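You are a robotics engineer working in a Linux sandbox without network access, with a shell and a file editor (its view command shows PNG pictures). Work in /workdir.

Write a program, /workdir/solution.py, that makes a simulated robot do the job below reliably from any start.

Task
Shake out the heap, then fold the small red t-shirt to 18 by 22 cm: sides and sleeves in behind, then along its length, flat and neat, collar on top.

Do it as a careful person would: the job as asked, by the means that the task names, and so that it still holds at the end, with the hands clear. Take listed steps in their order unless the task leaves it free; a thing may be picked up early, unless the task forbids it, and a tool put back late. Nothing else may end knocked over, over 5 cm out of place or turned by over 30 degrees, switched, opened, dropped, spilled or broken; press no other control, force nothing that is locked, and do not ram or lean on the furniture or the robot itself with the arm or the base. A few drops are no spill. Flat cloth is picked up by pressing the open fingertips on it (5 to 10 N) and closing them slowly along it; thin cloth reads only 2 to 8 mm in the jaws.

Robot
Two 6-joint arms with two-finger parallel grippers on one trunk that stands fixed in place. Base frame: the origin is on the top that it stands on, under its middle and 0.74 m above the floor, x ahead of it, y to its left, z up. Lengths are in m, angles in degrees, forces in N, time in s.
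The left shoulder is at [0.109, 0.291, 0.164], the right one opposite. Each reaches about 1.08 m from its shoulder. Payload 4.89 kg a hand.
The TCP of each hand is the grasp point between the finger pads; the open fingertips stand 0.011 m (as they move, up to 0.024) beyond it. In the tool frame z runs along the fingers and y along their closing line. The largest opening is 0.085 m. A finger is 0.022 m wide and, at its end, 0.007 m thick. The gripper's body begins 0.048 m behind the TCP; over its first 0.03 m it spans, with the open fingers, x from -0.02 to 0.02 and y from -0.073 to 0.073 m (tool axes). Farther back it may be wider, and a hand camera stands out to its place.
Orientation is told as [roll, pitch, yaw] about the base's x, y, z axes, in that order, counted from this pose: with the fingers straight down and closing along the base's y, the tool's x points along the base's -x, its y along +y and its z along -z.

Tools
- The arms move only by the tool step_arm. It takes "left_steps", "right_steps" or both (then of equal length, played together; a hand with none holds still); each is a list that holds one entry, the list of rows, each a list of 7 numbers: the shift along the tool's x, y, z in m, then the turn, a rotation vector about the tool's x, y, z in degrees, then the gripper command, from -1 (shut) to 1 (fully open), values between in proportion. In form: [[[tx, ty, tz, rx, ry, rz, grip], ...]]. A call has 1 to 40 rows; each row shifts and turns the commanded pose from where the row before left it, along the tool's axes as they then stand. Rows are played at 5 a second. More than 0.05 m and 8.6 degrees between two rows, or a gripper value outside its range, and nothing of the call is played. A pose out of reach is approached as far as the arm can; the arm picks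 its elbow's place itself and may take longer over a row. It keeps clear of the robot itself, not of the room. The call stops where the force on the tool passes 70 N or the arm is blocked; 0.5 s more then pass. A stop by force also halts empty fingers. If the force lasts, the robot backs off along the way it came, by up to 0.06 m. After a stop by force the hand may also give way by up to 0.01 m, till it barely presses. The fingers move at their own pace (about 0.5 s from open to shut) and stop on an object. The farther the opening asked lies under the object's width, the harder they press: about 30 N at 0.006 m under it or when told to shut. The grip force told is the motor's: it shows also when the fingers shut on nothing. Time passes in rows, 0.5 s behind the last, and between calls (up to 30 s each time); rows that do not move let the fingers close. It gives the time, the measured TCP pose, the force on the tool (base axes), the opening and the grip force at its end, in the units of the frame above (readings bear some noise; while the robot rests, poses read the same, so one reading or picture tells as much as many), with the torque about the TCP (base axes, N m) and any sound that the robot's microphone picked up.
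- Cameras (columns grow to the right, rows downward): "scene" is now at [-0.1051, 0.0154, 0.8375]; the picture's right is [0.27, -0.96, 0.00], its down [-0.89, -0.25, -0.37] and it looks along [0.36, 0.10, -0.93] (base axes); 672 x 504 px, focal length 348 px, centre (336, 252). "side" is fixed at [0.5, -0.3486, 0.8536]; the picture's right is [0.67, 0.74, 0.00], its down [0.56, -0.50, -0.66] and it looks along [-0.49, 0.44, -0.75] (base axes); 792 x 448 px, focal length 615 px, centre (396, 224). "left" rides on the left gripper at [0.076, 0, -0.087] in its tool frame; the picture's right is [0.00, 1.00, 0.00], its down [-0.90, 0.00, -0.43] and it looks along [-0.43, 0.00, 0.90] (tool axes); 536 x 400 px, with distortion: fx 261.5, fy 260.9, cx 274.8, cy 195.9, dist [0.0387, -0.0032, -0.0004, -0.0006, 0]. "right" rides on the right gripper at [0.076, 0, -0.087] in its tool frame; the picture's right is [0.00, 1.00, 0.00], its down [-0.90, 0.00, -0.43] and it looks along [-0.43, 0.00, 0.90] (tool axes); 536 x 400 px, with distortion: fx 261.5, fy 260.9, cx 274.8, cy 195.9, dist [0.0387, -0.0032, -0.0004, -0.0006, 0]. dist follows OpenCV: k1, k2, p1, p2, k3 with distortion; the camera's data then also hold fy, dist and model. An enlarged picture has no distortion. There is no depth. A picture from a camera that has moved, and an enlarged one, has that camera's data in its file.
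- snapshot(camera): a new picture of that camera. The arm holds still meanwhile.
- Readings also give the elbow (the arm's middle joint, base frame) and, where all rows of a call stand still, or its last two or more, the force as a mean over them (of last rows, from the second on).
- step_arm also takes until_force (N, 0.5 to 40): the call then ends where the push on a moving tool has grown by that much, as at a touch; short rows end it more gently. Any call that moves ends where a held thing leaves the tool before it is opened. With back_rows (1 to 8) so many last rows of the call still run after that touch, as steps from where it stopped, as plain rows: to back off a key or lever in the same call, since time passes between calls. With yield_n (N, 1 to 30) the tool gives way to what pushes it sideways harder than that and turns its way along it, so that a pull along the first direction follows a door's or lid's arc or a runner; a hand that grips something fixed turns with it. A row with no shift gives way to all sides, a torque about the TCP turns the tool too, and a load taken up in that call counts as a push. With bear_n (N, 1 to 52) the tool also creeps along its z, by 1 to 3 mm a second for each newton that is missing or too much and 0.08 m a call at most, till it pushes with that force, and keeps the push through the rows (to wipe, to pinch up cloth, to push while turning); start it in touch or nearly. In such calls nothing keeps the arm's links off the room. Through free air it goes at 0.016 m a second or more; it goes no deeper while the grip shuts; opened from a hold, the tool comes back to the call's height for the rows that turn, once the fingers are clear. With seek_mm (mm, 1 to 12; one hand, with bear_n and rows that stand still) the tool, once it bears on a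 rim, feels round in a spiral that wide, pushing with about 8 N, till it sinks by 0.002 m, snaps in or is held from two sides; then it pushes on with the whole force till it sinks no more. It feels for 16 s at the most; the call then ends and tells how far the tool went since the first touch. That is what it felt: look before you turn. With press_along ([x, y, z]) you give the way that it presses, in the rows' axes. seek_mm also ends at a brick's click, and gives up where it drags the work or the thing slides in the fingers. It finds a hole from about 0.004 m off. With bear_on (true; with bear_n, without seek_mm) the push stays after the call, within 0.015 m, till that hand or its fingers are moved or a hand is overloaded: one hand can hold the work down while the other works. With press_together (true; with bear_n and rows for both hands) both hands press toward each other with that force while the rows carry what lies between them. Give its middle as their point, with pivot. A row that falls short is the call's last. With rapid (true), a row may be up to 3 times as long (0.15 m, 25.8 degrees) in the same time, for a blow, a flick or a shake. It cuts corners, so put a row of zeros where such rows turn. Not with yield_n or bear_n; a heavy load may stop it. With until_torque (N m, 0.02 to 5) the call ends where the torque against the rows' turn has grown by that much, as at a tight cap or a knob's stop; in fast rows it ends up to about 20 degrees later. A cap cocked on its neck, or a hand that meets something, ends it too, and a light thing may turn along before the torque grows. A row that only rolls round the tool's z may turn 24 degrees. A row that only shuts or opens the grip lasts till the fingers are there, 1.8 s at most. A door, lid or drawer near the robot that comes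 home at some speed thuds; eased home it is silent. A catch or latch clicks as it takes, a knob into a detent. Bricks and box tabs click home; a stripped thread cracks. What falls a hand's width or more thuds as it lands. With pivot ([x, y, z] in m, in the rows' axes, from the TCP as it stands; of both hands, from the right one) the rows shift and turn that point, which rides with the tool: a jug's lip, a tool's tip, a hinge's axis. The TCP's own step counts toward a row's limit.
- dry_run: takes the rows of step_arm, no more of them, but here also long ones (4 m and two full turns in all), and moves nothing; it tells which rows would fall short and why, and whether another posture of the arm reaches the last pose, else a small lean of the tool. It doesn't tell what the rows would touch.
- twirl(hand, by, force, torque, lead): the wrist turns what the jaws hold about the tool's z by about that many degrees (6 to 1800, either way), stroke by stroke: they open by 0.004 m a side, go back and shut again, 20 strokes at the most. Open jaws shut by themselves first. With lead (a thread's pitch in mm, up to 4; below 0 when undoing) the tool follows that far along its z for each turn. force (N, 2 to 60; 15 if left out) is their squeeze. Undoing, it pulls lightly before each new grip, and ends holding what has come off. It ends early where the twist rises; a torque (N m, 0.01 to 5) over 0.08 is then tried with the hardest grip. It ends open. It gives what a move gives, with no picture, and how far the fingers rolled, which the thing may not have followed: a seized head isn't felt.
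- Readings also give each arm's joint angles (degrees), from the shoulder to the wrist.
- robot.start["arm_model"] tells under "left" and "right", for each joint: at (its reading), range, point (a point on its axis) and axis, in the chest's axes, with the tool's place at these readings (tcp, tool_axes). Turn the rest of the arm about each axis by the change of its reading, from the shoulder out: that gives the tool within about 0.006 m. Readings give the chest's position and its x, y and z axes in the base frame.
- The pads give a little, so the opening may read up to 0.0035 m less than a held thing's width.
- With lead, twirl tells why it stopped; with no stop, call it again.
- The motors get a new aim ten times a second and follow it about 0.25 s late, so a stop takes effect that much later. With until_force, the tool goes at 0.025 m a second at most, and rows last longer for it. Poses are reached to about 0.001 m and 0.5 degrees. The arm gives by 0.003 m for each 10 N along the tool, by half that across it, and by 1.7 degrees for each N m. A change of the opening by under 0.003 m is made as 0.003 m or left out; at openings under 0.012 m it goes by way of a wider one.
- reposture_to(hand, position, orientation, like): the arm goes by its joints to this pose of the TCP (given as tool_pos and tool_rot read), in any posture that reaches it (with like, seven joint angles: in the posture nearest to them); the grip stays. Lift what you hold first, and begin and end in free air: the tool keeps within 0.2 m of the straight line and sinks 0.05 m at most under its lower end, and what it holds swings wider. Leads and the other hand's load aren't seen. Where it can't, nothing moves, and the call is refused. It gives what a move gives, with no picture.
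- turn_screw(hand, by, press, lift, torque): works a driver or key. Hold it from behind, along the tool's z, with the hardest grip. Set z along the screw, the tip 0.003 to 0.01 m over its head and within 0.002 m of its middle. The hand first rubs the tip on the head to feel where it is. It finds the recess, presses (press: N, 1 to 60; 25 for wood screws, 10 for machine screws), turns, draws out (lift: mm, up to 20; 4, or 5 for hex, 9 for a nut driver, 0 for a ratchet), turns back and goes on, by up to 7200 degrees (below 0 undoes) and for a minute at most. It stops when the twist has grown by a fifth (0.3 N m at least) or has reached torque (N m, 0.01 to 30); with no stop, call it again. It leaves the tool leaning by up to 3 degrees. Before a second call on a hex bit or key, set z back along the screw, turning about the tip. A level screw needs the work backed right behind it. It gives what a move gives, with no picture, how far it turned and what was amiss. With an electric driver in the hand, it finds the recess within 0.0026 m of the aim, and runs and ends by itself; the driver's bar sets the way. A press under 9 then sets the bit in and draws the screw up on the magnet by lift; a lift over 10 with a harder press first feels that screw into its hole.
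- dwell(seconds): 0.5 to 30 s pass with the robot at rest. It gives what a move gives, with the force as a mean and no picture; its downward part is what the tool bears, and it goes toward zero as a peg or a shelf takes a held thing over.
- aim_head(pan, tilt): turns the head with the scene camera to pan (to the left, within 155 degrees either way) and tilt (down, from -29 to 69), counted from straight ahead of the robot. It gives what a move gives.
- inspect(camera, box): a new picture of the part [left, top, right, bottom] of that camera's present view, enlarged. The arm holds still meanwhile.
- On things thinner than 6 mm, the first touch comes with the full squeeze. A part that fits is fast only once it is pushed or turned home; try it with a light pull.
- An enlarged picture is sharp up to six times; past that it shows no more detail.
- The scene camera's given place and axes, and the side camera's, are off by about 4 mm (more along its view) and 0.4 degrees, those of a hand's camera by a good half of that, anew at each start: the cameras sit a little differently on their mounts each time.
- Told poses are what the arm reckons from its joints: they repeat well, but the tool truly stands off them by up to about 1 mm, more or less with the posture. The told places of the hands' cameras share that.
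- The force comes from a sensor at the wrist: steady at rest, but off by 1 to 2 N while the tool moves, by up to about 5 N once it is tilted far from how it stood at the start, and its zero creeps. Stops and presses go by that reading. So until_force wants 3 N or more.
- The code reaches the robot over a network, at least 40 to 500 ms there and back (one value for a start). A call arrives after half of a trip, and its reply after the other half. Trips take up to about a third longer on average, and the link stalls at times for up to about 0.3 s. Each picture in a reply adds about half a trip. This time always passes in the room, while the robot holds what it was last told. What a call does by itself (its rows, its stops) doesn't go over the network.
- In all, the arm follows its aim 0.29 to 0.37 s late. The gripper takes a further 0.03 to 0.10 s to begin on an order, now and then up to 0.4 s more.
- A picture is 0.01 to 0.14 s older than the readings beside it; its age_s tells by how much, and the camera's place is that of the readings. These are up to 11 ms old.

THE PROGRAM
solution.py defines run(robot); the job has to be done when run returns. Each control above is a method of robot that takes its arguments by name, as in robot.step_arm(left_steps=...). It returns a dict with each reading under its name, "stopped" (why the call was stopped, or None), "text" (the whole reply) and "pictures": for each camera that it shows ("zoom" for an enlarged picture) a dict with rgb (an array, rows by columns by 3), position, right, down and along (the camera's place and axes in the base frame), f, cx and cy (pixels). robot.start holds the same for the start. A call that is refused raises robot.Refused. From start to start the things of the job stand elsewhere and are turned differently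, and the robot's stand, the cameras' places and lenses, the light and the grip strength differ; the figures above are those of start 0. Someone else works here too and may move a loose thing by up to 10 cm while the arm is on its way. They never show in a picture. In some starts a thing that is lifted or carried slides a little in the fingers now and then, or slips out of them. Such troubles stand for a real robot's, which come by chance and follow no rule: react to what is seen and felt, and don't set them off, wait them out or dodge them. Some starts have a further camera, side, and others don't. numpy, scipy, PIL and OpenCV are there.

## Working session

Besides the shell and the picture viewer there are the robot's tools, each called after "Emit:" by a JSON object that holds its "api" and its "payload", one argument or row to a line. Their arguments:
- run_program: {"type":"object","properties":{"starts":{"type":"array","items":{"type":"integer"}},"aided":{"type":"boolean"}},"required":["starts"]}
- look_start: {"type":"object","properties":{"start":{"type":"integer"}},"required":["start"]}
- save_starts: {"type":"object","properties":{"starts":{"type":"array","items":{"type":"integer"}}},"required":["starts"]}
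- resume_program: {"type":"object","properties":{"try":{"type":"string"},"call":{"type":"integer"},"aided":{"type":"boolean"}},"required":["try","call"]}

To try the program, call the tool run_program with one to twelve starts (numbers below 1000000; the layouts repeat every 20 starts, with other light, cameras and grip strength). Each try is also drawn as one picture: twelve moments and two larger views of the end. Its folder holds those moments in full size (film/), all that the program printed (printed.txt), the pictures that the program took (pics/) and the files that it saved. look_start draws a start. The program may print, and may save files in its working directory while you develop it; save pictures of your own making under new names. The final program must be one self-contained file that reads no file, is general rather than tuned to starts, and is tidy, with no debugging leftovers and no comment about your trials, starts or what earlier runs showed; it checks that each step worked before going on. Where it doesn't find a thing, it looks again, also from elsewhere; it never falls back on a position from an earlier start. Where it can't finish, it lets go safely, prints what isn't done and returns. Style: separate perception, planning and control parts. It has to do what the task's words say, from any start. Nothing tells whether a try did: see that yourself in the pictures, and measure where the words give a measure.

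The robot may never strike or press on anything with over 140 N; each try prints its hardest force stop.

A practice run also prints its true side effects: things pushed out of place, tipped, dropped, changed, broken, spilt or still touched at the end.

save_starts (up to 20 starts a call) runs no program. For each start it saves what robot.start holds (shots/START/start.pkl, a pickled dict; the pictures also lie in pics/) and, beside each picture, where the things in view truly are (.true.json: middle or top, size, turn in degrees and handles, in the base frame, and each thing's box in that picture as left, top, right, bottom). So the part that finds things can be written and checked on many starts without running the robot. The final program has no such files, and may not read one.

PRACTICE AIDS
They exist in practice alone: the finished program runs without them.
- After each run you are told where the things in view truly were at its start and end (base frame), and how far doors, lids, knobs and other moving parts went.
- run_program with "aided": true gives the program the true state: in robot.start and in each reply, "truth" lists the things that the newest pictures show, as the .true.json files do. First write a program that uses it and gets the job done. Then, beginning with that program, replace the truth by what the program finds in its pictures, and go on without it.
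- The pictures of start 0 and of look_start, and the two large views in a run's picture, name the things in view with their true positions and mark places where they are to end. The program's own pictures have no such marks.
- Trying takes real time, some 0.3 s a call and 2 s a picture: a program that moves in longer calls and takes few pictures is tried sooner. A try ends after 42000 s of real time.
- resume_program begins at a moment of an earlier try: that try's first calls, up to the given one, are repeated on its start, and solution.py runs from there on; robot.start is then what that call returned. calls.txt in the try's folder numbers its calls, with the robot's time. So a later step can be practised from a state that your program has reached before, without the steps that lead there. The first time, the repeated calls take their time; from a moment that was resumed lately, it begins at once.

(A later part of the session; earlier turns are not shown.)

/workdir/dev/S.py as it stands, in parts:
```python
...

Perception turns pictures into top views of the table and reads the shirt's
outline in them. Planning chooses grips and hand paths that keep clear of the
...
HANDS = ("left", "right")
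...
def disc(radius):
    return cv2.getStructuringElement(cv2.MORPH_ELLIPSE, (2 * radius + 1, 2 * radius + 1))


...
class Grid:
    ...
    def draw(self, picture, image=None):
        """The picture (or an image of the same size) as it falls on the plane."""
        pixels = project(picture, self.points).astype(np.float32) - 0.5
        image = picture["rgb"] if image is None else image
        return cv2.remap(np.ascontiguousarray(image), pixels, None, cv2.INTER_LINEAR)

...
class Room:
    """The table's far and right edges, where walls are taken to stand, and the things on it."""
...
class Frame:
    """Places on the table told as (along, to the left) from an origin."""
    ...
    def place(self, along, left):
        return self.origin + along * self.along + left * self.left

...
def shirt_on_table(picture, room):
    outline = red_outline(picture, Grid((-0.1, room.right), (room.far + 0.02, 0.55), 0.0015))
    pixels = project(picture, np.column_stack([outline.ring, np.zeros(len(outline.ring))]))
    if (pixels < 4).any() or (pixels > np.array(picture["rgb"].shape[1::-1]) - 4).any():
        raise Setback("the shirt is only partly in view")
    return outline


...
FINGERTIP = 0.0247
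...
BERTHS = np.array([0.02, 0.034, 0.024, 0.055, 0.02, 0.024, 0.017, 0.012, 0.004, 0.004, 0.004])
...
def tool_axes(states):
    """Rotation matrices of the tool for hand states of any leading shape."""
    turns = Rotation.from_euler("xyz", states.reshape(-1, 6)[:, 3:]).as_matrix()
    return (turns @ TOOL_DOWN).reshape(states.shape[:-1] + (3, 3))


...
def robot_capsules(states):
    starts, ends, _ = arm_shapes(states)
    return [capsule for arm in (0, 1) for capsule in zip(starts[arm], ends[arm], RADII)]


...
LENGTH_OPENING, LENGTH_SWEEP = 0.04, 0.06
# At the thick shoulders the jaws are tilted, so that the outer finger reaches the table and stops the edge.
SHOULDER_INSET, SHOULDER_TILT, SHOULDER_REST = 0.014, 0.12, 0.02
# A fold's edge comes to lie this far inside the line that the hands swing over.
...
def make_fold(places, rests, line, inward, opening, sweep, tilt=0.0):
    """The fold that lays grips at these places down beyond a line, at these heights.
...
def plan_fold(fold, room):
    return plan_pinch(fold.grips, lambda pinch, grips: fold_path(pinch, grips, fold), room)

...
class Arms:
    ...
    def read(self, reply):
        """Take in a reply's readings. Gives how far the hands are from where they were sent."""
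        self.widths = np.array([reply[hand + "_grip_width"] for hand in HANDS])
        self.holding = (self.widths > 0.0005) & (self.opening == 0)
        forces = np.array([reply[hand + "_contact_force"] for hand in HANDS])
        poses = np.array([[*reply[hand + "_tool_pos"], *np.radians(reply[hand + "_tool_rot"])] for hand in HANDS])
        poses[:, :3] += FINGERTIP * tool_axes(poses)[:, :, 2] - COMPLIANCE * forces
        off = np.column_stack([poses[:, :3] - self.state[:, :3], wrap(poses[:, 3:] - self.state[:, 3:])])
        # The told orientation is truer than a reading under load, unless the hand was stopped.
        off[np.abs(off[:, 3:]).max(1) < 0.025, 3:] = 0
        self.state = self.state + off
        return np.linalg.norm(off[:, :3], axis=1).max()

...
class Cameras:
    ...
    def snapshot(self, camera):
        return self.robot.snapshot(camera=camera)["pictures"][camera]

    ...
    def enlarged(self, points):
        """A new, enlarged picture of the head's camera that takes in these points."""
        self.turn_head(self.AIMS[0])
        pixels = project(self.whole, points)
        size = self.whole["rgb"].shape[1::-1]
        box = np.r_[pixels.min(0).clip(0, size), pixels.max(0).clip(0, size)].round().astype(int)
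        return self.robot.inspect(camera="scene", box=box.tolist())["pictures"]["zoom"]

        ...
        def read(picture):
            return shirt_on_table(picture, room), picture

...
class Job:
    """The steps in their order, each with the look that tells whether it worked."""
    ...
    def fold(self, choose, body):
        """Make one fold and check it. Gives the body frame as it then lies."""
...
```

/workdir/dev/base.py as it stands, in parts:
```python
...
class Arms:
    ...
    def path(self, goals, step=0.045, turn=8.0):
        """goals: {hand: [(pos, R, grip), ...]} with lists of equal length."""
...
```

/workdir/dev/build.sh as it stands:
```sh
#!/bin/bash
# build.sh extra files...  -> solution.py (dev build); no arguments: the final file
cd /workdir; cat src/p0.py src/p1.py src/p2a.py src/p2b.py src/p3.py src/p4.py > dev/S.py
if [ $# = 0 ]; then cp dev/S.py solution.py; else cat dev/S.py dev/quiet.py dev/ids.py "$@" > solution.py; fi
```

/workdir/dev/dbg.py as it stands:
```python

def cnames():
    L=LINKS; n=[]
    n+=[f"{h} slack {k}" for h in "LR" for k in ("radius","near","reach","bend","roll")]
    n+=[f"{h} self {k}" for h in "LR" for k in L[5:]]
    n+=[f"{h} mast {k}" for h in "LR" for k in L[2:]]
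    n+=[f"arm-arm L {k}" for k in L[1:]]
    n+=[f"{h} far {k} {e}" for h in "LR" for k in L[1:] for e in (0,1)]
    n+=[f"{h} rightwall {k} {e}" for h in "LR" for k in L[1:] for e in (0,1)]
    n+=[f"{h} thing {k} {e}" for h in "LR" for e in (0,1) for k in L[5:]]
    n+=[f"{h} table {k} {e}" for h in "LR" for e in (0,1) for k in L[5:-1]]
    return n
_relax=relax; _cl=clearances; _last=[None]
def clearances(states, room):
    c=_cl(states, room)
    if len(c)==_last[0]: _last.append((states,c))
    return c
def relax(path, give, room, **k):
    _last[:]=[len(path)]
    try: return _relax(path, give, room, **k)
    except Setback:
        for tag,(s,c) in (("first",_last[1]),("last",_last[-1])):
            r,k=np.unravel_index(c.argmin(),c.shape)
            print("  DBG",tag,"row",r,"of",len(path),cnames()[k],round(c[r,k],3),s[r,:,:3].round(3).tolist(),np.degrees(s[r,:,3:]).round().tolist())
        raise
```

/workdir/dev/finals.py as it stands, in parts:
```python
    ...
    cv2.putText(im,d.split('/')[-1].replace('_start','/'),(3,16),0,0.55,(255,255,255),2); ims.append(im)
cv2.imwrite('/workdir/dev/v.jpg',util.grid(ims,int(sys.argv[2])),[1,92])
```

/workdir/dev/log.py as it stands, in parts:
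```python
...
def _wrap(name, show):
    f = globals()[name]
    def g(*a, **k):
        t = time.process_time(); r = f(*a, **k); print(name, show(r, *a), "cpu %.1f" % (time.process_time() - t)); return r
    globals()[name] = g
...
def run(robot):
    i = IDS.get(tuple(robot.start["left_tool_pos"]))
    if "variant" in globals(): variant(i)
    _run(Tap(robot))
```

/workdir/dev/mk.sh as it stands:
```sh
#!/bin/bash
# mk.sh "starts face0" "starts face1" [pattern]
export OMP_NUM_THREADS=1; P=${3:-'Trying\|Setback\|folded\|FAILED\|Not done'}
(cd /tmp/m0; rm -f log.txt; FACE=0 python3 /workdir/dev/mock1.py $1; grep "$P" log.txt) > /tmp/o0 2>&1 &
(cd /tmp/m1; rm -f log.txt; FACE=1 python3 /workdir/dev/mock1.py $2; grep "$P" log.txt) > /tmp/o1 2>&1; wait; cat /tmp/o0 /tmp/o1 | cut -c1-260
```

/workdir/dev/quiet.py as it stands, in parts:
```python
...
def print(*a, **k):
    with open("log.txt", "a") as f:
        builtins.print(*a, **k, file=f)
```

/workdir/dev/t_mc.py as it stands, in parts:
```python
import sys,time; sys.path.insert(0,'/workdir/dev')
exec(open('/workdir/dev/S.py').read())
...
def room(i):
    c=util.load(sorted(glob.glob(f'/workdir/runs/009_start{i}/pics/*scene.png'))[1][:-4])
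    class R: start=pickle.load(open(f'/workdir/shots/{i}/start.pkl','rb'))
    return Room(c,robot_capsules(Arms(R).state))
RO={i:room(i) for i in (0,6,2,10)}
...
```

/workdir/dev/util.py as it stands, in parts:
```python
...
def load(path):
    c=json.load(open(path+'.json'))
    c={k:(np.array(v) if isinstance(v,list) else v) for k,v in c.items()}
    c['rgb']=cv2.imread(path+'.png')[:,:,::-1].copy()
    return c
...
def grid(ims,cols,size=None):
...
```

```bash
cd /workdir; cat > dev/t_room3.py <<'E'
import sys,pickle,time,glob; sys.path.insert(0,'/workdir/dev')
from S import *; import util
def st_of(s):
    st=np.array([np.r_[s[h+'_tool_pos'],np.radians(s[h+'_tool_rot'])] for h in HANDS]); st[:,:3]+=FINGERTIP*tool_axes(st)[:,:,2]; return st
ims=[]
for i in range(int(sys.argv[1]),int(sys.argv[2])):
    s=pickle.load(open(f'/workdir/shots/{i}/start.pkl','rb')); st=st_of(s); p=s['pictures']['scene']
    R=Room(p,robot_capsules(st))
    im=R.grid.draw(p)[:,:,::-1].copy(); 
    e=R.things-cv2.erode(R.things,disc(1)); im[e>0]=(255,0,255)
    try:
        o=shirt_on_table(p,R); ij=((o.ring-R.grid.low)/R.grid.cell).round().astype(int); im[ij[:,0],ij[:,1]]=(0,255,0)
    except Setback as e: print(i,e)
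    im=im[::-1,::-1][55:255,100:340].copy(); cv2.putText(im,str(i),(5,20),0,0.6,(255,255,255),2)
    ims.append(im)
    print(i,round(R.far,3),round(R.right,3),s['left_tool_pos'],end='; ')
cv2.imwrite('/workdir/dev/v.jpg',util.grid(ims,8))
E
python3 dev/t_room3.py 20 60; sed -i 's/SHOULDER_INSET, SHOULDER_TILT, SHOULDER_REST = 0.014, 0.12/SHOULDER_INSET, SHOULDER_TILT, SHOULDER_REST = 0.014, 0.0/' dev/S.py; OMP_NUM_THREADS=1 python3 dev/t_mc.py L 60; dev/build.sh; grep -h "^plan_pinch" runs/01[345]*/log.txt | grep "0.02\]" | cut -c1-110 | head -40
```

```text
20 0.632 -0.524 [0.459, 0.4533, 0.3606]; 21 0.672 -0.528 [0.4432, 0.3442, 0.3182]; 22 0.668 -0.528 [0.5909, 0.3896, 0.2749]; 23 0.664 -0.544 [0.5144, 0.4145, 0.2758]; 24 0.676 -0.532 [0.5762, 0.4938, 0.2769]; 25 0.676 -0.528 [0.5153, 0.3478, 0.3203]; 26 0.612 -0.52 [0.5098, 0.4416, 0.3566]; 27 0.68 -0.532 [0.4691, 0.3078, 0.3426]; 28 0.612 -0.524 [0.4645, 0.4269, 0.3464]; 29 0.668 -0.51 [0.61, 0.4398, 0.3156]; 30 0.728 -0.536 [0.5749, 0.4816, 0.2837]; 31 0.676 -0.536 [0.5606, 0.4431, 0.2676]; 32 0.672 -0.532 [0.5036, 0.4901, 0.3422]; 33 0.64 -0.532 [0.4791, 0.4666, 0.3427]; 34 0.604 -0.588 [0.4947, 0.2647, 0.3214]; 35 0.676 -0.536 [0.5149, 0.4801, 0.2978]; 36 0.672 -0.52 [0.5344, 0.3542, 0.3611]; 37 0.664 -0.51 [0.501, 0.3962, 0.3718]; 38 0.664 -0.516 [0.5757, 0.5165, 0.3462]; 39 0.616 -0.568 [0.5189, 0.2139, 0.3513]; 40 0.624 -0.524 [0.4443, 0.3426, 0.3572]; 41 0.668 -0.524 [0.5519, 0.4777, 0.3621]; 42 0.664 -0.528 [0.4869, 0.4508, 0.2761]; 43 0.668 -0.524 [0.5501, 0.3285, 0.3059]; 44 0.672 -0.52 [0.4657, 0.3937, 0.2758]; 45 0.66 -0.524 [0.4672, 0.3107, 0.2774]; 46 0.612 -0.524 [0.5246, 0.5117, 0.3608]; 47 0.676 -0.524 [0.4902, 0.4053, 0.3624]; 48 0.635 -0.54 [0.5014, 0.4816, 0.3644]; 49 0.668 -0.536 [0.5686, 0.3724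, 0.2812]; 50 0.732 -0.51 [0.5588, 0.4641, 0.3637]; 51 0.664 -0.51 [0.4905, 0.3728, 0.3107]; 52 0.68 -0.536 [0.5579, 0.497, 0.3113]; 53 0.628 -0.528 [0.5495, 0.4892, 0.3054]; 54 0.628 -0.588 [0.5276, 0.1906, 0.3145]; 55 0.68 -0.516 [0.49, 0.4558, 0.3071]; 56 0.684 -0.528 [0.5638, 0.4418, 0.3241]; 57 0.676 -0.528 [0.5601, 0.4178, 0.3114]; 58 0.668 -0.516 [0.5036, 0.4265, 0.3669]; 59 0.636 -0.592 [0.5234, 0.2022, 0.3392]; L {'ok': 60} []
    pinch lean, lean, end lean, dev, cut, bar, cpu: mean [ 8.  11.2  7.2  0.   0.  75.2  0.6] max [20.4 20.4  9.3  0.   0.  94.5  0.7]
plan_pinch ([[0.2626, 0.2247], [0.3983, 0.2043]], [[0.0, -1.0, -1.0], [0.0, -2.0, 179.0]], 'end', [[0.256, -0.
plan_pinch ([[0.288, 0.2086], [0.4242, 0.1968]], [[0.0, -4.0, 1.0], [0.0, 5.0, 1.0]], 'end', [[0.292, -0.148, 
plan_pinch ([[0.2914, 0.2111], [0.4274, 0.2009]], [[0.0, -4.0, 0.0], [0.0, 5.0, 0.0]], 'end', [[0.293, -0.15, 
plan_pinch ([[0.257, 0.2275], [0.3931, 0.2275]], [[0.0, 0.0, 1.0], [0.0, 10.0, 1.0]], 'end', [[0.265, -0.126, 
plan_pinch ([[0.2805, 0.2114], [0.4165, 0.2067]], [[0.0, -5.0, 0.0], [0.0, 5.0, 0.0]], 'end', [[0.281, -0.14, 
plan_pinch ([[0.2959, 0.2331], [0.4323, 0.2191]], [[0.0, -4.0, 1.0], [0.0, 5.0, 2.0]], 'end', [[0.305, -0.138,
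plan_pinch ([[0.2942, 0.2328], [0.4305, 0.226]], [[0.0, -5.0, 2.0], [0.0, 5.0, 2.0]], 'end', [[0.304, -0.108, 
plan_pinch ([[0.2663, 0.2044], [0.4025, 0.1918]], [[0.0, -4.0, 1.0], [0.0, 5.0, 1.0]], 'end', [[0.273, -0.139,
plan_pinch ([[0.2705, 0.2114], [0.4066, 0.1969]], [[0.0, -4.0, 0.0], [0.0, 5.0, 0.0]], 'end', [[0.273, -0.148,
plan_pinch ([[0.2534, 0.2073], [0.3887, 0.1869]], [[0.0, -2.0, -3.0], [0.0, -0.0, 177.0]], 'end', [[0.237, -0.
plan_pinch ([[0.2979, 0.2111], [0.4339, 0.1974]], [[0.0, -3.0, -0.0], [0.0, -2.0, 180.0]], 'end', [[0.297, -0.
plan_pinch ([[0.2406, 0.2065], [0.3765, 0.1897]], [[0.0, -1.0, -0.0], [0.0, -2.0, 180.0]], 'end', [[0.238, -0.
plan_pinch ([[0.258, 0.2128], [0.3939, 0.2177]], [[0.0, -2.0, 3.0], [0.0, 8.0, 3.0]], 'end', [[0.276, -0.145, 
plan_pinch ([[0.2249, 0.1983], [0.361, 0.1973]], [[0.0, 0.0, 2.0], [0.0, 10.0, 2.0]], 'end', [[0.239, -0.141, 
plan_pinch ([[0.3008, 0.2031], [0.4368, 0.2009]], [[0.0, -5.0, 0.0], [0.0, 5.0, 0.0]], 'end', [[0.301, -0.132,
plan_pinch ([[0.3176, 0.2218], [0.4533, 0.203]], [[0.0, -2.0, -1.0], [0.0, -2.0, 179.0]], 'end', [[0.312, -0.1
plan_pinch ([[0.2537, 0.2145], [0.3892, 0.1971]], [[0.0, -1.0, -2.0], [0.0, -2.0, 178.0]], 'end', [[0.243, -0.
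plan_pinch ([[0.2814, 0.2179], [0.4175, 0.2017]], [[0.0, -4.0, 1.0], [0.0, 5.0, 1.0]], 'end', [[0.285, -0.129,
plan_pinch ([[0.295, 0.2065], [0.4313, 0.1944]], [[0.0, -4.0, 1.0], [0.0, 5.0, 1.0]], 'end', [[0.303, -0.151, 
plan_pinch ([[0.2969, 0.2013], [0.4332, 0.1912]], [[0.0, -5.0, 1.0], [0.0, 5.0, 1.0]], 'end', [[0.304, -0.128,
plan_pinch ([[0.3234, 0.2207], [0.4594, 0.2091]], [[0.0, -3.0, -0.0], [0.0, -3.0, 180.0]], 'end', [[0.323, -0.
plan_pinch ([[0.3222, 0.2077], [0.4582, 0.2048]], [[0.0, -5.0, 0.0], [0.0, 5.0, 0.0]], 'end', [[0.323, -0.119,
plan_pinch ([[0.3008, 0.1982], [0.4365, 0.1853]], [[0.0, -3.0, -1.0], [0.0, -3.0, 179.0]], 'end', [[0.292, -0.
plan_pinch ([[0.282, 0.2187], [0.418, 0.2139]], [[0.0, -5.0, 1.0], [0.0, 5.0, 1.0]], 'end', [[0.285, -0.122, 0
plan_pinch ([[0.2578, 0.2188], [0.394, 0.2032]], [[0.0, -1.0, 1.0], [0.0, 8.0, 1.0]], 'end', [[0.261, -0.136, 
plan_pinch ([[0.2587, 0.2066], [0.3948, 0.1886]], [[0.0, -4.0, 0.0], [0.0, 6.0, 0.0]], 'end', [[0.261, -0.115,
plan_pinch ([[0.2842, 0.2113], [0.4204, 0.1976]], [[0.0, -4.0, 1.0], [0.0, 5.0, 1.0]], 'end', [[0.289, -0.14, 
plan_pinch ([[0.3108, 0.2093], [0.4465, 0.1927]], [[0.0, -3.0, -1.0], [0.0, -2.0, 179.0]], 'end', [[0.302, -0.
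plan_pinch ([[0.3117, 0.2033], [0.4471, 0.1818]], [[0.0, -2.0, -2.0], [0.0, -2.0, 178.0]], 'end', [[0.302, -0.
plan_pinch ([[0.313, 0.2024], [0.4485, 0.1816]], [[0.0, -3.0, -2.0], [0.0, -2.0, 178.0]], 'end', [[0.303, -0.1
plan_pinch ([[0.2307, 0.1955], [0.366, 0.2095]], [[0.0, -2.0, 5.0], [0.0, 9.0, 5.0]], 'end', [[0.257, -0.13, 0
plan_pinch ([[0.2959, 0.2092], [0.4313, 0.1909]], [[0.0, -2.0, -2.0], [0.0, -2.0, 178.0]], 'end', [[0.284, -0.
plan_pinch ([[0.3106, 0.2142], [0.4461, 0.1969]], [[0.0, -2.0, -2.0], [0.0, -2.0, 178.0]], 'end', [[0.301, -0.
plan_pinch ([[0.266, 0.187], [0.4023, 0.1926]], [[0.0, -5.0, 6.0], [0.0, 5.0, 6.0]], 'end', [[0.3, -0.122, 0.0
plan_pinch ([[0.3089, 0.2185], [0.4442, 0.193]], [[0.0, -2.0, -2.0], [0.0, -1.0, 178.0]], 'end', [[0.3, -0.121
plan_pinch ([[0.2434, 0.2076], [0.3796, 0.1919]], [[0.0, -1.0, 1.0], [0.0, 8.0, 1.0]], 'end', [[0.248, -0.142,
plan_pinch ([[0.2607, 0.1441], [0.3993, 0.1832]], [[0.0, -6.0, -3.0], [0.0, 6.0, -3.0]], 'end', [[0.25, -0.04,
plan_pinch ([[0.3035, 0.2253], [0.4388, 0.2049]], [[0.0, -2.0, -2.0], [0.0, -2.0, 178.0]], 'end', [[0.29, -0.1
plan_pinch ([[0.2648, 0.2061], [0.4009, 0.2122]], [[0.0, -5.0, 6.0], [0.0, 5.0, 6.0]], 'end', [[0.299, -0.124,
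plan_pinch ([[0.2883, 0.1923], [0.424, 0.1717]], [[0.0, -2.0, -1.0], [0.0, -2.0, 179.0]], 'end', [[0.284, -0.1
```

View /workdir/dev/v.jpg

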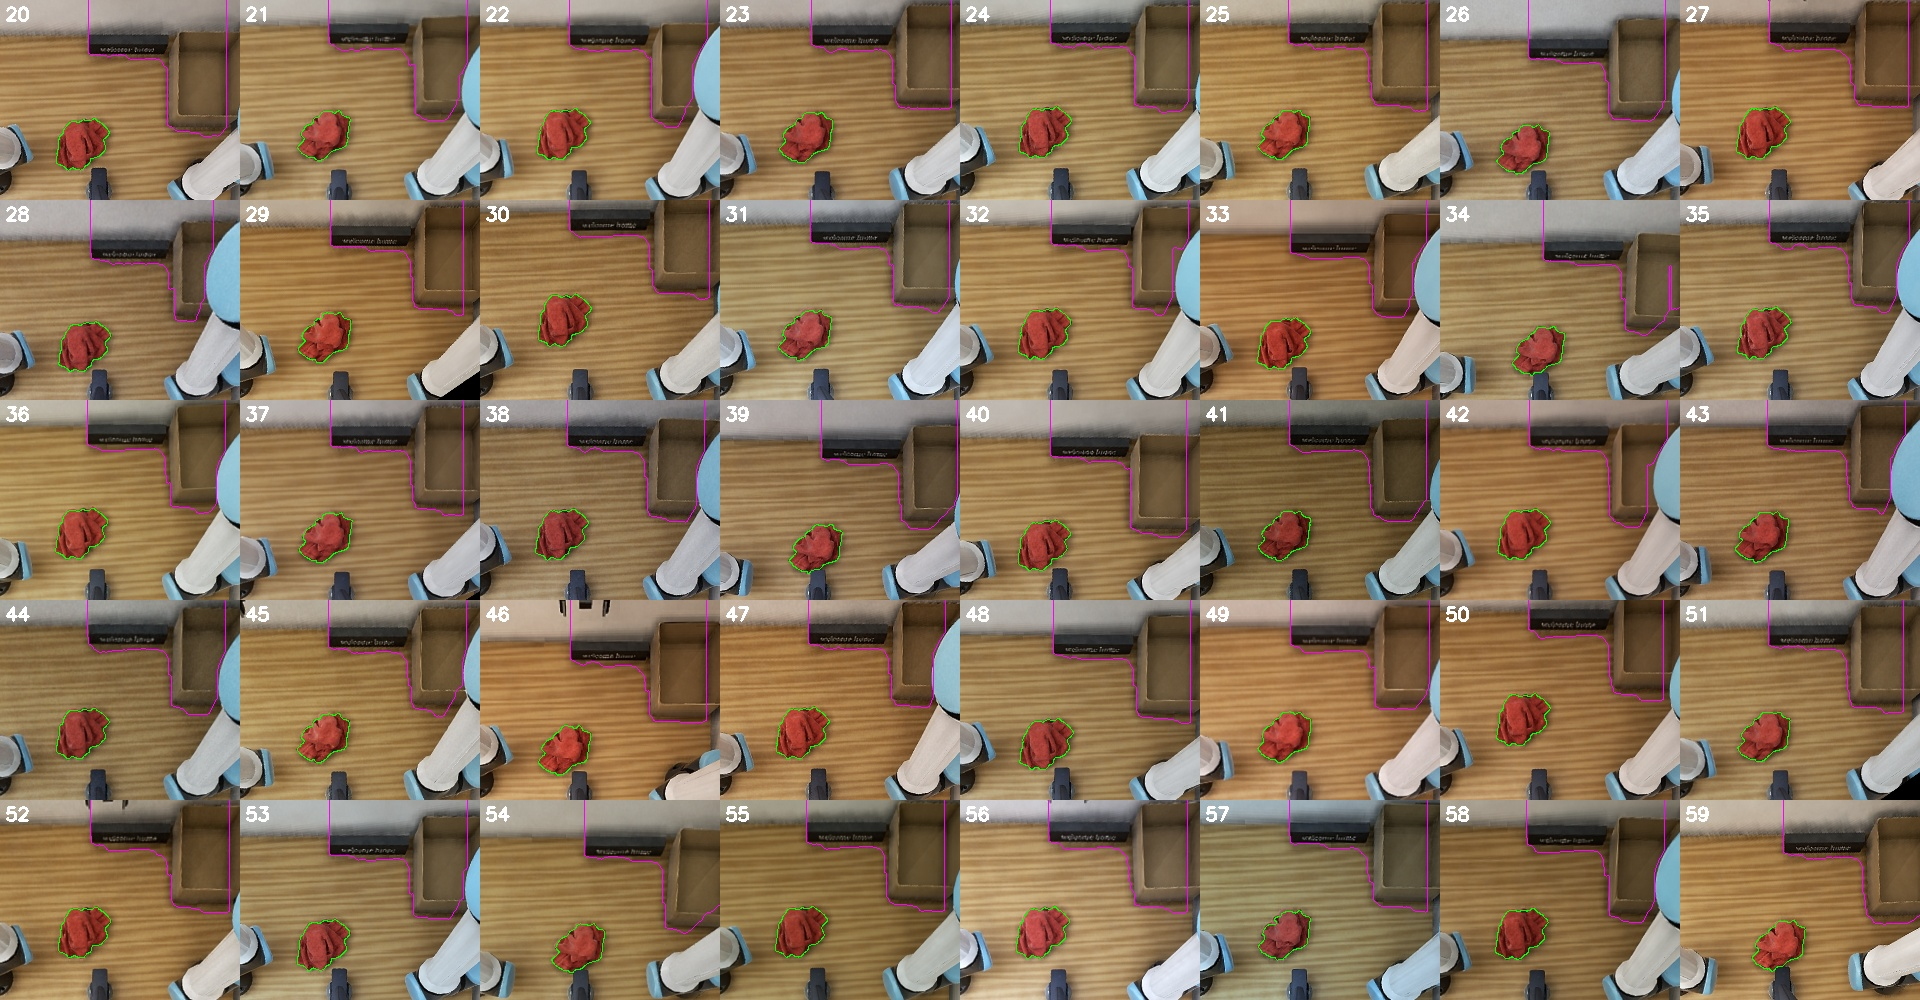

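```bash
cd /workdir; cat > /tmp/t.py <<'E'
import sys; sys.argv=sys.argv[:1]
exec(open('/workdir/dev/t_mc.py').read().split("def one")[0]); exec(open('/workdir/dev/dbg.py').read().split('_relax=')[0])
N=cnames()
for berths in ((0.02,0.022,0.05),(0.034,0.024,0.055)):
  BERTHS[1:4]=berths
  for tilt in (0,0.12):
    print(berths,tilt)
    for x,y,th in ((0.29,0.2,0),(0.31,0.21,0.08),(0.33,0.225,0),(0.35,0.2,0.05),(0.365,0.23,0.05),(0.39,0.21,0),(0.30,0.2,-0.08)):
        R=RO[0] if x<0.33 else RO[2]
        al=np.array([math.sin(th),math.cos(th)]); body=Frame(np.array([x,y])-0.41*al,al)
        f=make_fold([body.place(0.41,s*0.068) for s in (1,-1)],(0.02,0.02),body.place(0.236,0),-body.along,LENGTH_OPENING,LENGTH_SWEEP,tilt)
        p=plan_fold(f,R); c=clearances(p[1:2],R)[0]
        print('  ',p[1,:,:2].round(3).tolist(),np.degrees(p[1,:,3:]).round().tolist(),np.degrees(p[-6,:,3:]).round().tolist(),[N[k] for k in np.argsort(c)[:2] if c[k]<0.006])
E
OMP_NUM_THREADS=1 python3 /tmp/t.py
```

```text
(0.02, 0.022, 0.05) 0
   [[0.222, 0.2], [0.358, 0.2]] [[0.0, 1.0, -0.0], [0.0, 11.0, 0.0]] [[-7.0, -6.0, -0.0], [5.0, 5.0, -0.0]] ['L self wrist 2', 'arm-arm L hand']
   [[0.242, 0.215], [0.378, 0.205]] [[0.0, 1.0, -5.0], [0.0, -5.0, 175.0]] [[-6.0, -5.0, -5.0], [-4.0, -4.0, 175.0]] ['arm-arm L wrist 2', 'L self wrist 2']
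   [[0.262, 0.225], [0.398, 0.225]] [[0.0, -1.0, 0.0], [0.0, 9.0, 0.0]] [[-7.0, -6.0, 0.0], [5.0, 4.0, 0.0]] ['arm-arm L hand', 'L self wrist 2']
   [[0.282, 0.203], [0.418, 0.197]] [[0.0, -3.0, -3.0], [0.0, -3.0, 177.0]] [[-7.0, -6.0, -3.0], [-4.0, -5.0, 177.0]] ['arm-arm L wrist 2']
   [[0.297, 0.233], [0.433, 0.227]] [[0.0, -3.0, -3.0], [0.0, -3.0, 177.0]] [[-7.0, -5.0, -3.0], [-4.0, -4.0, 177.0]] ['arm-arm L wrist 2']
   [[0.322, 0.21], [0.458, 0.21]] [[0.0, -5.0, 0.0], [0.0, 5.0, 0.0]] [[-10.0, -5.0, -0.0], [7.0, 2.0, -0.0]] ['arm-arm L hand']
   [[0.232, 0.195], [0.368, 0.205]] [[0.0, -2.0, 5.0], [0.0, 8.0, 5.0]] [[-3.0, -9.0, 5.0], [2.0, 9.0, 5.0]] ['arm-arm L hand', 'L self wrist 2']
(0.02, 0.022, 0.05) 0.12
   [[0.358, 0.2], [0.222, 0.2]] [[-7.0, 10.0, -0.0], [-7.0, -10.0, 0.0]] [[-4.0, 9.0, -0.0], [-5.0, -1.0, 0.0]] ['arm-arm L wrist 2']
   [[0.242, 0.215], [0.378, 0.205]] [[-7.0, 5.0, -5.0], [7.0, -9.0, 175.0]] [[-6.0, -5.0, -5.0], [-4.0, -4.0, 175.0]] ['L self wrist 2', 'arm-arm L wrist 2']
   [[0.398, 0.225], [0.262, 0.225]] [[-7.0, 10.0, -0.0], [-7.0, -10.0, 0.0]] [[-0.0, 5.0, -0.0], [-0.0, -5.0, 0.0]] ['arm-arm L wrist 2']
   [[0.282, 0.203], [0.418, 0.197]] [[-7.0, -2.0, -3.0], [7.0, -3.0, 177.0]] [[-7.0, -6.0, -3.0], [-4.0, -5.0, 177.0]] ['arm-arm L wrist 2', 'L self wrist 2']
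   [[0.297, 0.233], [0.433, 0.227]] [[-7.0, -1.0, -3.0], [7.0, -3.0, 177.0]] [[-7.0, -5.0, -3.0], [-4.0, -4.0, 177.0]] ['arm-arm L wrist 2', 'L self wrist 2']
   [[0.322, 0.21], [0.458, 0.21]] [[-7.0, -5.0, 0.0], [-7.0, 5.0, -0.0]] [[-10.0, -5.0, -0.0], [7.0, 2.0, 0.0]] ['arm-arm L hand']
   [[0.368, 0.205], [0.232, 0.195]] [[-7.0, 9.0, 5.0], [-7.0, -10.0, 5.0]] [[0.0, 7.0, 5.0], [-3.0, -3.0, 5.0]] ['arm-arm L wrist 2']
(0.034, 0.024, 0.055) 0
   [[0.222, 0.2], [0.358, 0.2]] [[0.0, 1.0, -0.0], [0.0, 11.0, 0.0]] [[-7.0, -6.0, -0.0], [5.0, 5.0, -0.0]] ['L self wrist 2', 'arm-arm L hand']
   [[0.242, 0.215], [0.378, 0.205]] [[0.0, 1.0, -5.0], [0.0, -5.0, 175.0]] [[-6.0, -5.0, -5.0], [-4.0, -4.0, 175.0]] ['arm-arm L wrist 2', 'L self wrist 2']
   [[0.262, 0.225], [0.398, 0.225]] [[0.0, -1.0, 0.0], [0.0, 9.0, 0.0]] [[-7.0, -6.0, 0.0], [5.0, 4.0, 0.0]] ['arm-arm L hand', 'L self wrist 2']
   [[0.282, 0.203], [0.418, 0.197]] [[0.0, -3.0, -3.0], [0.0, -3.0, 177.0]] [[-7.0, -6.0, -3.0], [-4.0, -5.0, 177.0]] ['arm-arm L wrist 2']
   [[0.297, 0.233], [0.433, 0.227]] [[0.0, -3.0, -3.0], [0.0, -3.0, 177.0]] [[-7.0, -5.0, -3.0], [-4.0, -4.0, 177.0]] ['arm-arm L wrist 2']
   [[0.322, 0.21], [0.458, 0.21]] [[0.0, -5.0, 0.0], [0.0, 5.0, 0.0]] [[-10.0, -5.0, -0.0], [7.0, 2.0, -0.0]] ['arm-arm L hand']
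   [[0.232, 0.195], [0.368, 0.205]] [[0.0, -2.0, 5.0], [0.0, 8.0, 5.0]] [[-3.0, -9.0, 5.0], [2.0, 9.0, 5.0]] ['arm-arm L hand', 'L self wrist 2']
(0.034, 0.024, 0.055) 0.12
   [[0.358, 0.2], [0.222, 0.2]] [[-7.0, 17.0, -0.0], [-7.0, -3.0, 0.0]] [[-4.0, 9.0, -0.0], [-5.0, -1.0, 0.0]] ['arm-arm L wrist 2', 'arm-arm L shoulder']
   [[0.242, 0.215], [0.378, 0.205]] [[-7.0, 5.0, -5.0], [7.0, -9.0, 175.0]] [[-6.0, -5.0, -5.0], [-4.0, -4.0, 175.0]] ['L self wrist 2', 'arm-arm L wrist 2']
   [[0.398, 0.225], [0.262, 0.225]] [[-7.0, 10.0, -0.0], [-7.0, -10.0, 0.0]] [[-0.0, 5.0, -0.0], [-0.0, -5.0, 0.0]] ['arm-arm L wrist 2']
   [[0.282, 0.203], [0.418, 0.197]] [[-7.0, -2.0, -3.0], [7.0, -3.0, 177.0]] [[-7.0, -6.0, -3.0], [-4.0, -5.0, 177.0]] ['arm-arm L wrist 2', 'L self wrist 2']
   [[0.297, 0.233], [0.433, 0.227]] [[-7.0, -1.0, -3.0], [7.0, -3.0, 177.0]] [[-7.0, -5.0, -3.0], [-4.0, -4.0, 177.0]] ['arm-arm L wrist 2', 'L self wrist 2']
   [[0.322, 0.21], [0.458, 0.21]] [[-7.0, -5.0, 0.0], [-7.0, 5.0, -0.0]] [[-10.0, -5.0, -0.0], [7.0, 2.0, 0.0]] ['arm-arm L hand']
   [[0.368, 0.205], [0.232, 0.195]] [[-7.0, 10.0, 5.0], [-7.0, -9.0, 5.0]] [[0.0, 7.0, 5.0], [-3.0, -3.0, 5.0]] ['arm-arm L wrist 2']
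```

```bash
cd /workdir; head -c 300 dev/ids.py; python3 - <<'E'
import pickle
D={tuple(pickle.load(open(f'/workdir/shots/{i}/start.pkl','rb'))['left_tool_pos']):i for i in range(60)}
assert len(D)==60
open('/workdir/dev/ids.py','w').write('\nIDS = %r\n'%D)
E
cat > dev/v16.py <<'E'

def variant(i):
    global SHOULDER_INSET, LENGTH_OPENING, SHOULDER_TILT, SHOULDER_REST, MOST_LIFTS
    a, b, c, d, e = (.014, .04, 0, .02), (.012, .04, .12, .02), (.010, .036, .14, .02), (.015, .036, .08, .016), (.014, .04, .08, .015)
    V = (a, b, c, d, e, b, a, c, d, e, b, a)[(i or 0) % 12]
    print("variant", i, V)
    SHOULDER_INSET, LENGTH_OPENING, SHOULDER_TILT, SHOULDER_REST = V
    MOST_LIFTS = 5
_wrap("creased_share", lambda r, *a: round(float(r), 4))
_check = Job.check_packet
def check_packet(s, body):
    try:
        _check(s, body)
    except Setback as e:
        print("CHECK FAILED", e)
    c = s.outline.centre
    s.cameras.enlarged([[*(c + [a, b]), 0] for a in (-.15, .15) for b in (-.17, .17)])
Job.check_packet = check_packet
_carry_over = Job.carry_over
def carry_over(s, fold):
    if fold.sweep < 0.05: return _carry_over(s, fold)
    play = s.arms.play
    def seen(*a, **k):
        play(*a, **k)
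        if s.arms.opening < 0.035: [s.cameras.snapshot(h) for h in HANDS]
    s.arms.play = seen
    try: _carry_over(s, fold)
    finally: del s.arms.play
Job.carry_over = carry_over
E
dev/build.sh dev/tap.py dev/dbg.py dev/log.py dev/v16.py; dev/mk.sh "0 1 2 3" "4 5 6 10"
```

```text
IDS = {(0.539, 0.4574, 0.3305): 0, (0.5064, 0.3688, 0.3645): 1, (0.5185, 0.3588, 0.3179): 2, (0.5197, 0.3051, 0.3383): 3, (0.4682, 0.3083, 0.3246): 4, (0.4673, 0.3103, 0.3704): 5, (0.4527, 0.3315, 0.3112): 6, (0.4733, 0.4235, 0.3513): 7, (0.5337, 0.4353, 0.3402): 8, (0.4661, 0.3892, 0.2649): 9, (0.== mock 0 clock 143.6
== mock 1 clock 142.6
== mock 2 clock 143.6
== mock 3 clock 142.8
The shirt is folded to 17.0 by 23.9 cm
The shirt is folded to 17.1 by 23.9 cm
The shirt is folded to 17.0 by 23.9 cm
The shirt is folded to 17.1 by 23.8 cm
== mock 4 clock 182.2
== mock 5 clock 179.0
== mock 6 clock 182.2
== mock 10 clock 181.6
The shirt is folded to 17.1 by 23.9 cm
The shirt is folded to 17.0 by 23.9 cm
The shirt is folded to 17.0 by 23.9 cm
The shirt is folded to 17.0 by 24.0 cm
```

Emit:
{"api": "run_program", "payload": {
  "starts": [20,21,22,23,24,25,26,27,28,29,30,31],
  "aided": false
}}

```text
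start 20: the program ran to its end; ended at 183 s after 92 calls; force stops 0; side effects: none; picture: runs/018_start20/film.png
truly, at the start (base frame, m): small red t-shirt middle [0.188, 0.07, 0.032], its own corners (two of the hem, then the upper outer ends) [[0.109, 0.066, 0.001], [0.181, 0.075, 0.001], [0.237, -0.028, 0.001], [0.133, 0.147, 0.001]], the middle of its top edge [0.272, 0.048, 0.005], 20% lying open; welcome sign middle [0.567, -0.114, 0.025], turned -90.0 degrees
truly, at the end (base frame, m): small red t-shirt middle [0.309, -0.079, 0.015], its own corners (two of the hem, then the upper outer ends) [[0.329, -0.19, 0.016], [0.319, -0.192, 0.008], [0.37, -0.071, 0.014], [0.284, -0.05, 0.017]], the middle of its top edge [0.313, -0.168, 0.029], 26% lying open; ironing basket middle [0.41, -0.398, 0.045], turned -1.0 degrees; welcome sign middle [0.567, -0.114, 0.025], turned -90.0 degrees

start 21: the program ran to its end; ended at 193 s after 97 calls; force stops 0; side effects: none; picture: runs/018_start21/film.png
truly, at the start (base frame, m): small red t-shirt middle [0.232, 0.052, 0.032], its own corners (two of the hem, then the upper outer ends) [[0.311, 0.056, 0.001], [0.239, 0.047, 0.001], [0.183, 0.15, 0.001], [0.287, -0.025, 0.001]], the middle of its top edge [0.148, 0.074, 0.005], 20% lying open; welcome sign middle [0.617, -0.114, 0.025], turned -90.0 degrees; ironing basket middle [0.472, -0.413, 0.045], turned 2.0 degrees
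truly, at the end (base frame, m): small red t-shirt middle [0.351, -0.068, 0.014], its own corners (two of the hem, then the upper outer ends) [[0.385, -0.182, 0.01], [0.333, -0.182, 0.016], [0.391, -0.067, 0.032], [0.389, -0.039, 0.014]], the middle of its top edge [0.353, -0.165, 0.008], 27% lying open; ironing basket middle [0.472, -0.413, 0.045], turned 2.0 degrees; welcome sign middle [0.617, -0.114, 0.025], turned -90.0 degrees

start 22: the program ran to its end; ended at 207 s after 100 calls; force stops 0; side effects: none; picture: runs/018_start22/film.png
truly, at the start (base frame, m): small red t-shirt middle [0.238, 0.07, 0.032], its own corners (two of the hem, then the upper outer ends) [[0.159, 0.066, 0.001], [0.231, 0.075, 0.001], [0.287, -0.028, 0.001], [0.183, 0.147, 0.001]], the middle of its top edge [0.322, 0.048, 0.005], 20% lying open; welcome sign middle [0.617, -0.114, 0.025], turned -90.0 degrees
truly, at the end (base frame, m): small red t-shirt middle [0.349, -0.054, 0.014], its own corners (two of the hem, then the upper outer ends) [[0.368, -0.172, 0.016], [0.317, -0.161, 0.017], [0.398, -0.05, 0.019], [0.358, -0.026, 0.013]], the middle of its top edge [0.35, -0.147, 0.007], 26% lying open; ironing basket middle [0.455, -0.409, 0.045], turned 0.0 degrees; welcome sign middle [0.617, -0.114, 0.025], turned -90.0 degrees

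start 23: the program ran to its end; ended at 285 s after 127 calls; force stops 0; side effects: none; picture: runs/018_start23/film.png
truly, at the start (base frame, m): small red t-shirt middle [0.232, 0.052, 0.032], its own corners (two of the hem, then the upper outer ends) [[0.311, 0.056, 0.001], [0.239, 0.047, 0.001], [0.183, 0.15, 0.001], [0.287, -0.025, 0.001]], the middle of its top edge [0.148, 0.074, 0.005], 20% lying open; welcome sign middle [0.617, -0.114, 0.025], turned -90.0 degrees; ironing basket middle [0.517, -0.411, 0.045], turned 0.0 degrees
truly, at the end (base frame, m): small red t-shirt middle [0.352, -0.044, 0.013], its own corners (two of the hem, then the upper outer ends) [[0.394, -0.163, 0.011], [0.342, -0.164, 0.009], [0.395, -0.023, 0.031], [0.381, -0.02, 0.013]], the middle of its top edge [0.35, -0.135, 0.01], 28% lying open; ironing basket middle [0.517, -0.411, 0.045], turned 0.0 degrees; welcome sign middle [0.617, -0.114, 0.025], turned -90.0 degrees

start 24: the program ran to its end; ended at 176 s after 81 calls; force stops 0; side effects: none; picture: runs/018_start24/film.png
truly, at the start (base frame, m): small red t-shirt middle [0.238, 0.07, 0.032], its own corners (two of the hem, then the upper outer ends) [[0.159, 0.066, 0.001], [0.231, 0.075, 0.001], [0.287, -0.028, 0.001], [0.183, 0.147, 0.001]], the middle of its top edge [0.322, 0.048, 0.005], 20% lying open; welcome sign middle [0.617, -0.114, 0.025], turned -90.0 degrees; ironing basket middle [0.507, -0.414, 0.045], turned -1.0 degrees
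truly, at the end (base frame, m): small red t-shirt middle [0.368, -0.065, 0.014], its own corners (two of the hem, then the upper outer ends) [[0.394, -0.19, 0.011], [0.329, -0.188, 0.009], [0.411, -0.062, 0.021], [0.411, -0.027, 0.011]], the middle of its top edge [0.368, -0.154, 0.02], 29% lying open; ironing basket middle [0.507, -0.414, 0.045], turned -1.0 degrees; welcome sign middle [0.617, -0.114, 0.025], turned -90.0 degrees

start 25: the program ran to its end; ended at 227 s after 96 calls; force stops 0; side effects: none; picture: runs/018_start25/film.png
truly, at the start (base frame, m): small red t-shirt middle [0.232, 0.052, 0.032], its own corners (two of the hem, then the upper outer ends) [[0.311, 0.056, 0.001], [0.239, 0.047, 0.001], [0.183, 0.15, 0.001], [0.287, -0.025, 0.001]], the middle of its top edge [0.148, 0.074, 0.005], 20% lying open; welcome sign middle [0.617, -0.114, 0.025], turned -90.0 degrees; ironing basket middle [0.517, -0.411, 0.045], turned 0.0 degrees
truly, at the end (base frame, m): small red t-shirt middle [0.357, -0.076, 0.013], its own corners (two of the hem, then the upper outer ends) [[0.382, -0.195, 0.015], [0.332, -0.187, 0.015], [0.394, -0.076, 0.022], [0.387, -0.051, 0.009]], the middle of its top edge [0.374, -0.17, 0.018], 27% lying open; ironing basket middle [0.517, -0.411, 0.045], turned 0.0 degrees; welcome sign middle [0.617, -0.114, 0.025], turned -90.0 degrees

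start 26: the program ran to its end; ended at 273 s after 115 calls; force stops 0; side effects: none; picture: runs/018_start26/film.png
truly, at the start (base frame, m): small red t-shirt middle [0.182, 0.052, 0.032], its own corners (two of the hem, then the upper outer ends) [[0.261, 0.056, 0.001], [0.189, 0.047, 0.001], [0.133, 0.15, 0.001], [0.237, -0.025, 0.001]], the middle of its top edge [0.098, 0.074, 0.005], 20% lying open; welcome sign middle [0.567, -0.114, 0.025], turned -90.0 degrees; ironing basket middle [0.472, -0.401, 0.045], turned 1.0 degrees
truly, at the end (base frame, m): small red t-shirt middle [0.304, -0.051, 0.014], its own corners (two of the hem, then the upper outer ends) [[0.332, -0.181, 0.018], [0.28, -0.186, 0.015], [0.346, -0.023, 0.016], [0.306, -0.048, 0.011]], the middle of its top edge [0.291, -0.137, 0.015], 29% lying open; ironing basket middle [0.472, -0.401, 0.045], turned 1.0 degrees; welcome sign middle [0.567, -0.114, 0.025], turned -90.0 degrees

start 27: the program ran to its end; ended at 202 s after 102 calls; force stops 0; side effects: none; picture: runs/018_start27/film.png
truly, at the start (base frame, m): small red t-shirt middle [0.238, 0.07, 0.032], its own corners (two of the hem, then the upper outer ends) [[0.159, 0.066, 0.001], [0.231, 0.075, 0.001], [0.287, -0.028, 0.001], [0.183, 0.147, 0.001]], the middle of its top edge [0.322, 0.048, 0.005], 20% lying open; welcome sign middle [0.617, -0.114, 0.025], turned -90.0 degrees
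truly, at the end (base frame, m): small red t-shirt middle [0.355, -0.079, 0.014], its own corners (two of the hem, then the upper outer ends) [[0.376, -0.187, 0.016], [0.344, -0.191, 0.016], [0.407, -0.073, 0.019], [0.38, -0.088, 0.015]], the middle of its top edge [0.348, -0.154, 0.045], 26% lying open; ironing basket middle [0.523, -0.416, 0.045], turned -1.0 degrees; welcome sign middle [0.617, -0.114, 0.025], turned -90.0 degrees

start 28: the program ran to its end; ended at 234 s after 112 calls; force stops 0; side effects: none; picture: runs/018_start28/film.png
truly, at the start (base frame, m): small red t-shirt middle [0.188, 0.07, 0.032], its own corners (two of the hem, then the upper outer ends) [[0.109, 0.066, 0.001], [0.181, 0.075, 0.001], [0.237, -0.028, 0.001], [0.133, 0.147, 0.001]], the middle of its top edge [0.272, 0.048, 0.005], 20% lying open; welcome sign middle [0.567, -0.114, 0.025], turned -90.0 degrees
truly, at the end (base frame, m): small red t-shirt middle [0.264, -0.075, 0.014], its own corners (two of the hem, then the upper outer ends) [[0.289, -0.189, 0.018], [0.25, -0.208, 0.013], [0.248, -0.042, 0.008], [0.312, -0.031, 0.014]], the middle of its top edge [0.267, -0.159, 0.011], 27% lying open; ironing basket middle [0.467, -0.411, 0.045], turned 0.0 degrees; welcome sign middle [0.567, -0.114, 0.025], turned -90.0 degrees

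start 29: the program ran to its end; ended at 218 s after 105 calls; force stops 0; side effects: none; picture: runs/018_start29/film.png
truly, at the start (base frame, m): small red t-shirt middle [0.232, 0.052, 0.032], its own corners (two of the hem, then the upper outer ends) [[0.311, 0.056, 0.001], [0.239, 0.047, 0.001], [0.183, 0.15, 0.001], [0.287, -0.025, 0.001]], the middle of its top edge [0.148, 0.074, 0.005], 20% lying open; welcome sign middle [0.617, -0.114, 0.025], turned -90.0 degrees; ironing basket middle [0.517, -0.411, 0.045], turned 0.0 degrees
truly, at the end (base frame, m): small red t-shirt middle [0.345, -0.073, 0.014], its own corners (two of the hem, then the upper outer ends) [[0.36, -0.187, 0.015], [0.323, -0.184, 0.013], [0.39, -0.056, 0.025], [0.371, -0.071, 0.015]], the middle of its top edge [0.335, -0.169, 0.011], 27% lying open; ironing basket middle [0.517, -0.411, 0.045], turned 0.0 degrees; welcome sign middle [0.617, -0.114, 0.025], turned -90.0 degrees

start 30: the program ran to its end; ended at 203 s after 90 calls; force stops 0; side effects: none; picture: runs/018_start30/film.png
truly, at the start (base frame, m): small red t-shirt middle [0.288, 0.07, 0.032], its own corners (two of the hem, then the upper outer ends) [[0.209, 0.066, 0.001], [0.281, 0.075, 0.001], [0.337, -0.028, 0.001], [0.233, 0.147, 0.001]], the middle of its top edge [0.372, 0.048, 0.005], 20% lying open; welcome sign middle [0.667, -0.114, 0.025], turned -90.0 degrees; ironing basket middle [0.567, -0.411, 0.045], turned 0.0 degrees
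truly, at the end (base frame, m): small red t-shirt middle [0.376, -0.076, 0.014], its own corners (two of the hem, then the upper outer ends) [[0.413, -0.196, 0.017], [0.359, -0.189, 0.017], [0.428, -0.074, 0.024], [0.394, -0.045, 0.007]], the middle of its top edge [0.375, -0.173, 0.014], 28% lying open; ironing basket middle [0.567, -0.411, 0.045], turned 0.0 degrees; welcome sign middle [0.667, -0.114, 0.025], turned -90.0 degrees

start 31: the program ran to its end; ended at 226 s after 105 calls; force stops 0; side effects: none; picture: runs/018_start31/film.png
truly, at the start (base frame, m): small red t-shirt middle [0.232, 0.052, 0.032], its own corners (two of the hem, then the upper outer ends) [[0.311, 0.056, 0.001], [0.239, 0.047, 0.001], [0.183, 0.15, 0.001], [0.287, -0.025, 0.001]], the middle of its top edge [0.148, 0.074, 0.005], 20% lying open; welcome sign middle [0.617, -0.114, 0.025], turned -90.0 degrees; ironing basket middle [0.512, -0.404, 0.045], turned -1.0 degrees
truly, at the end (base frame, m): small red t-shirt middle [0.377, -0.061, 0.014], its own corners (two of the hem, then the upper outer ends) [[0.398, -0.178, 0.019], [0.354, -0.179, 0.018], [0.436, -0.044, 0.027], [0.407, -0.064, 0.008]], the middle of its top edge [0.365, -0.157, 0.008], 28% lying open; ironing basket middle [0.512, -0.404, 0.045], turned -1.0 degrees; welcome sign middle [0.617, -0.114, 0.025], turned -90.0 degrees
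```

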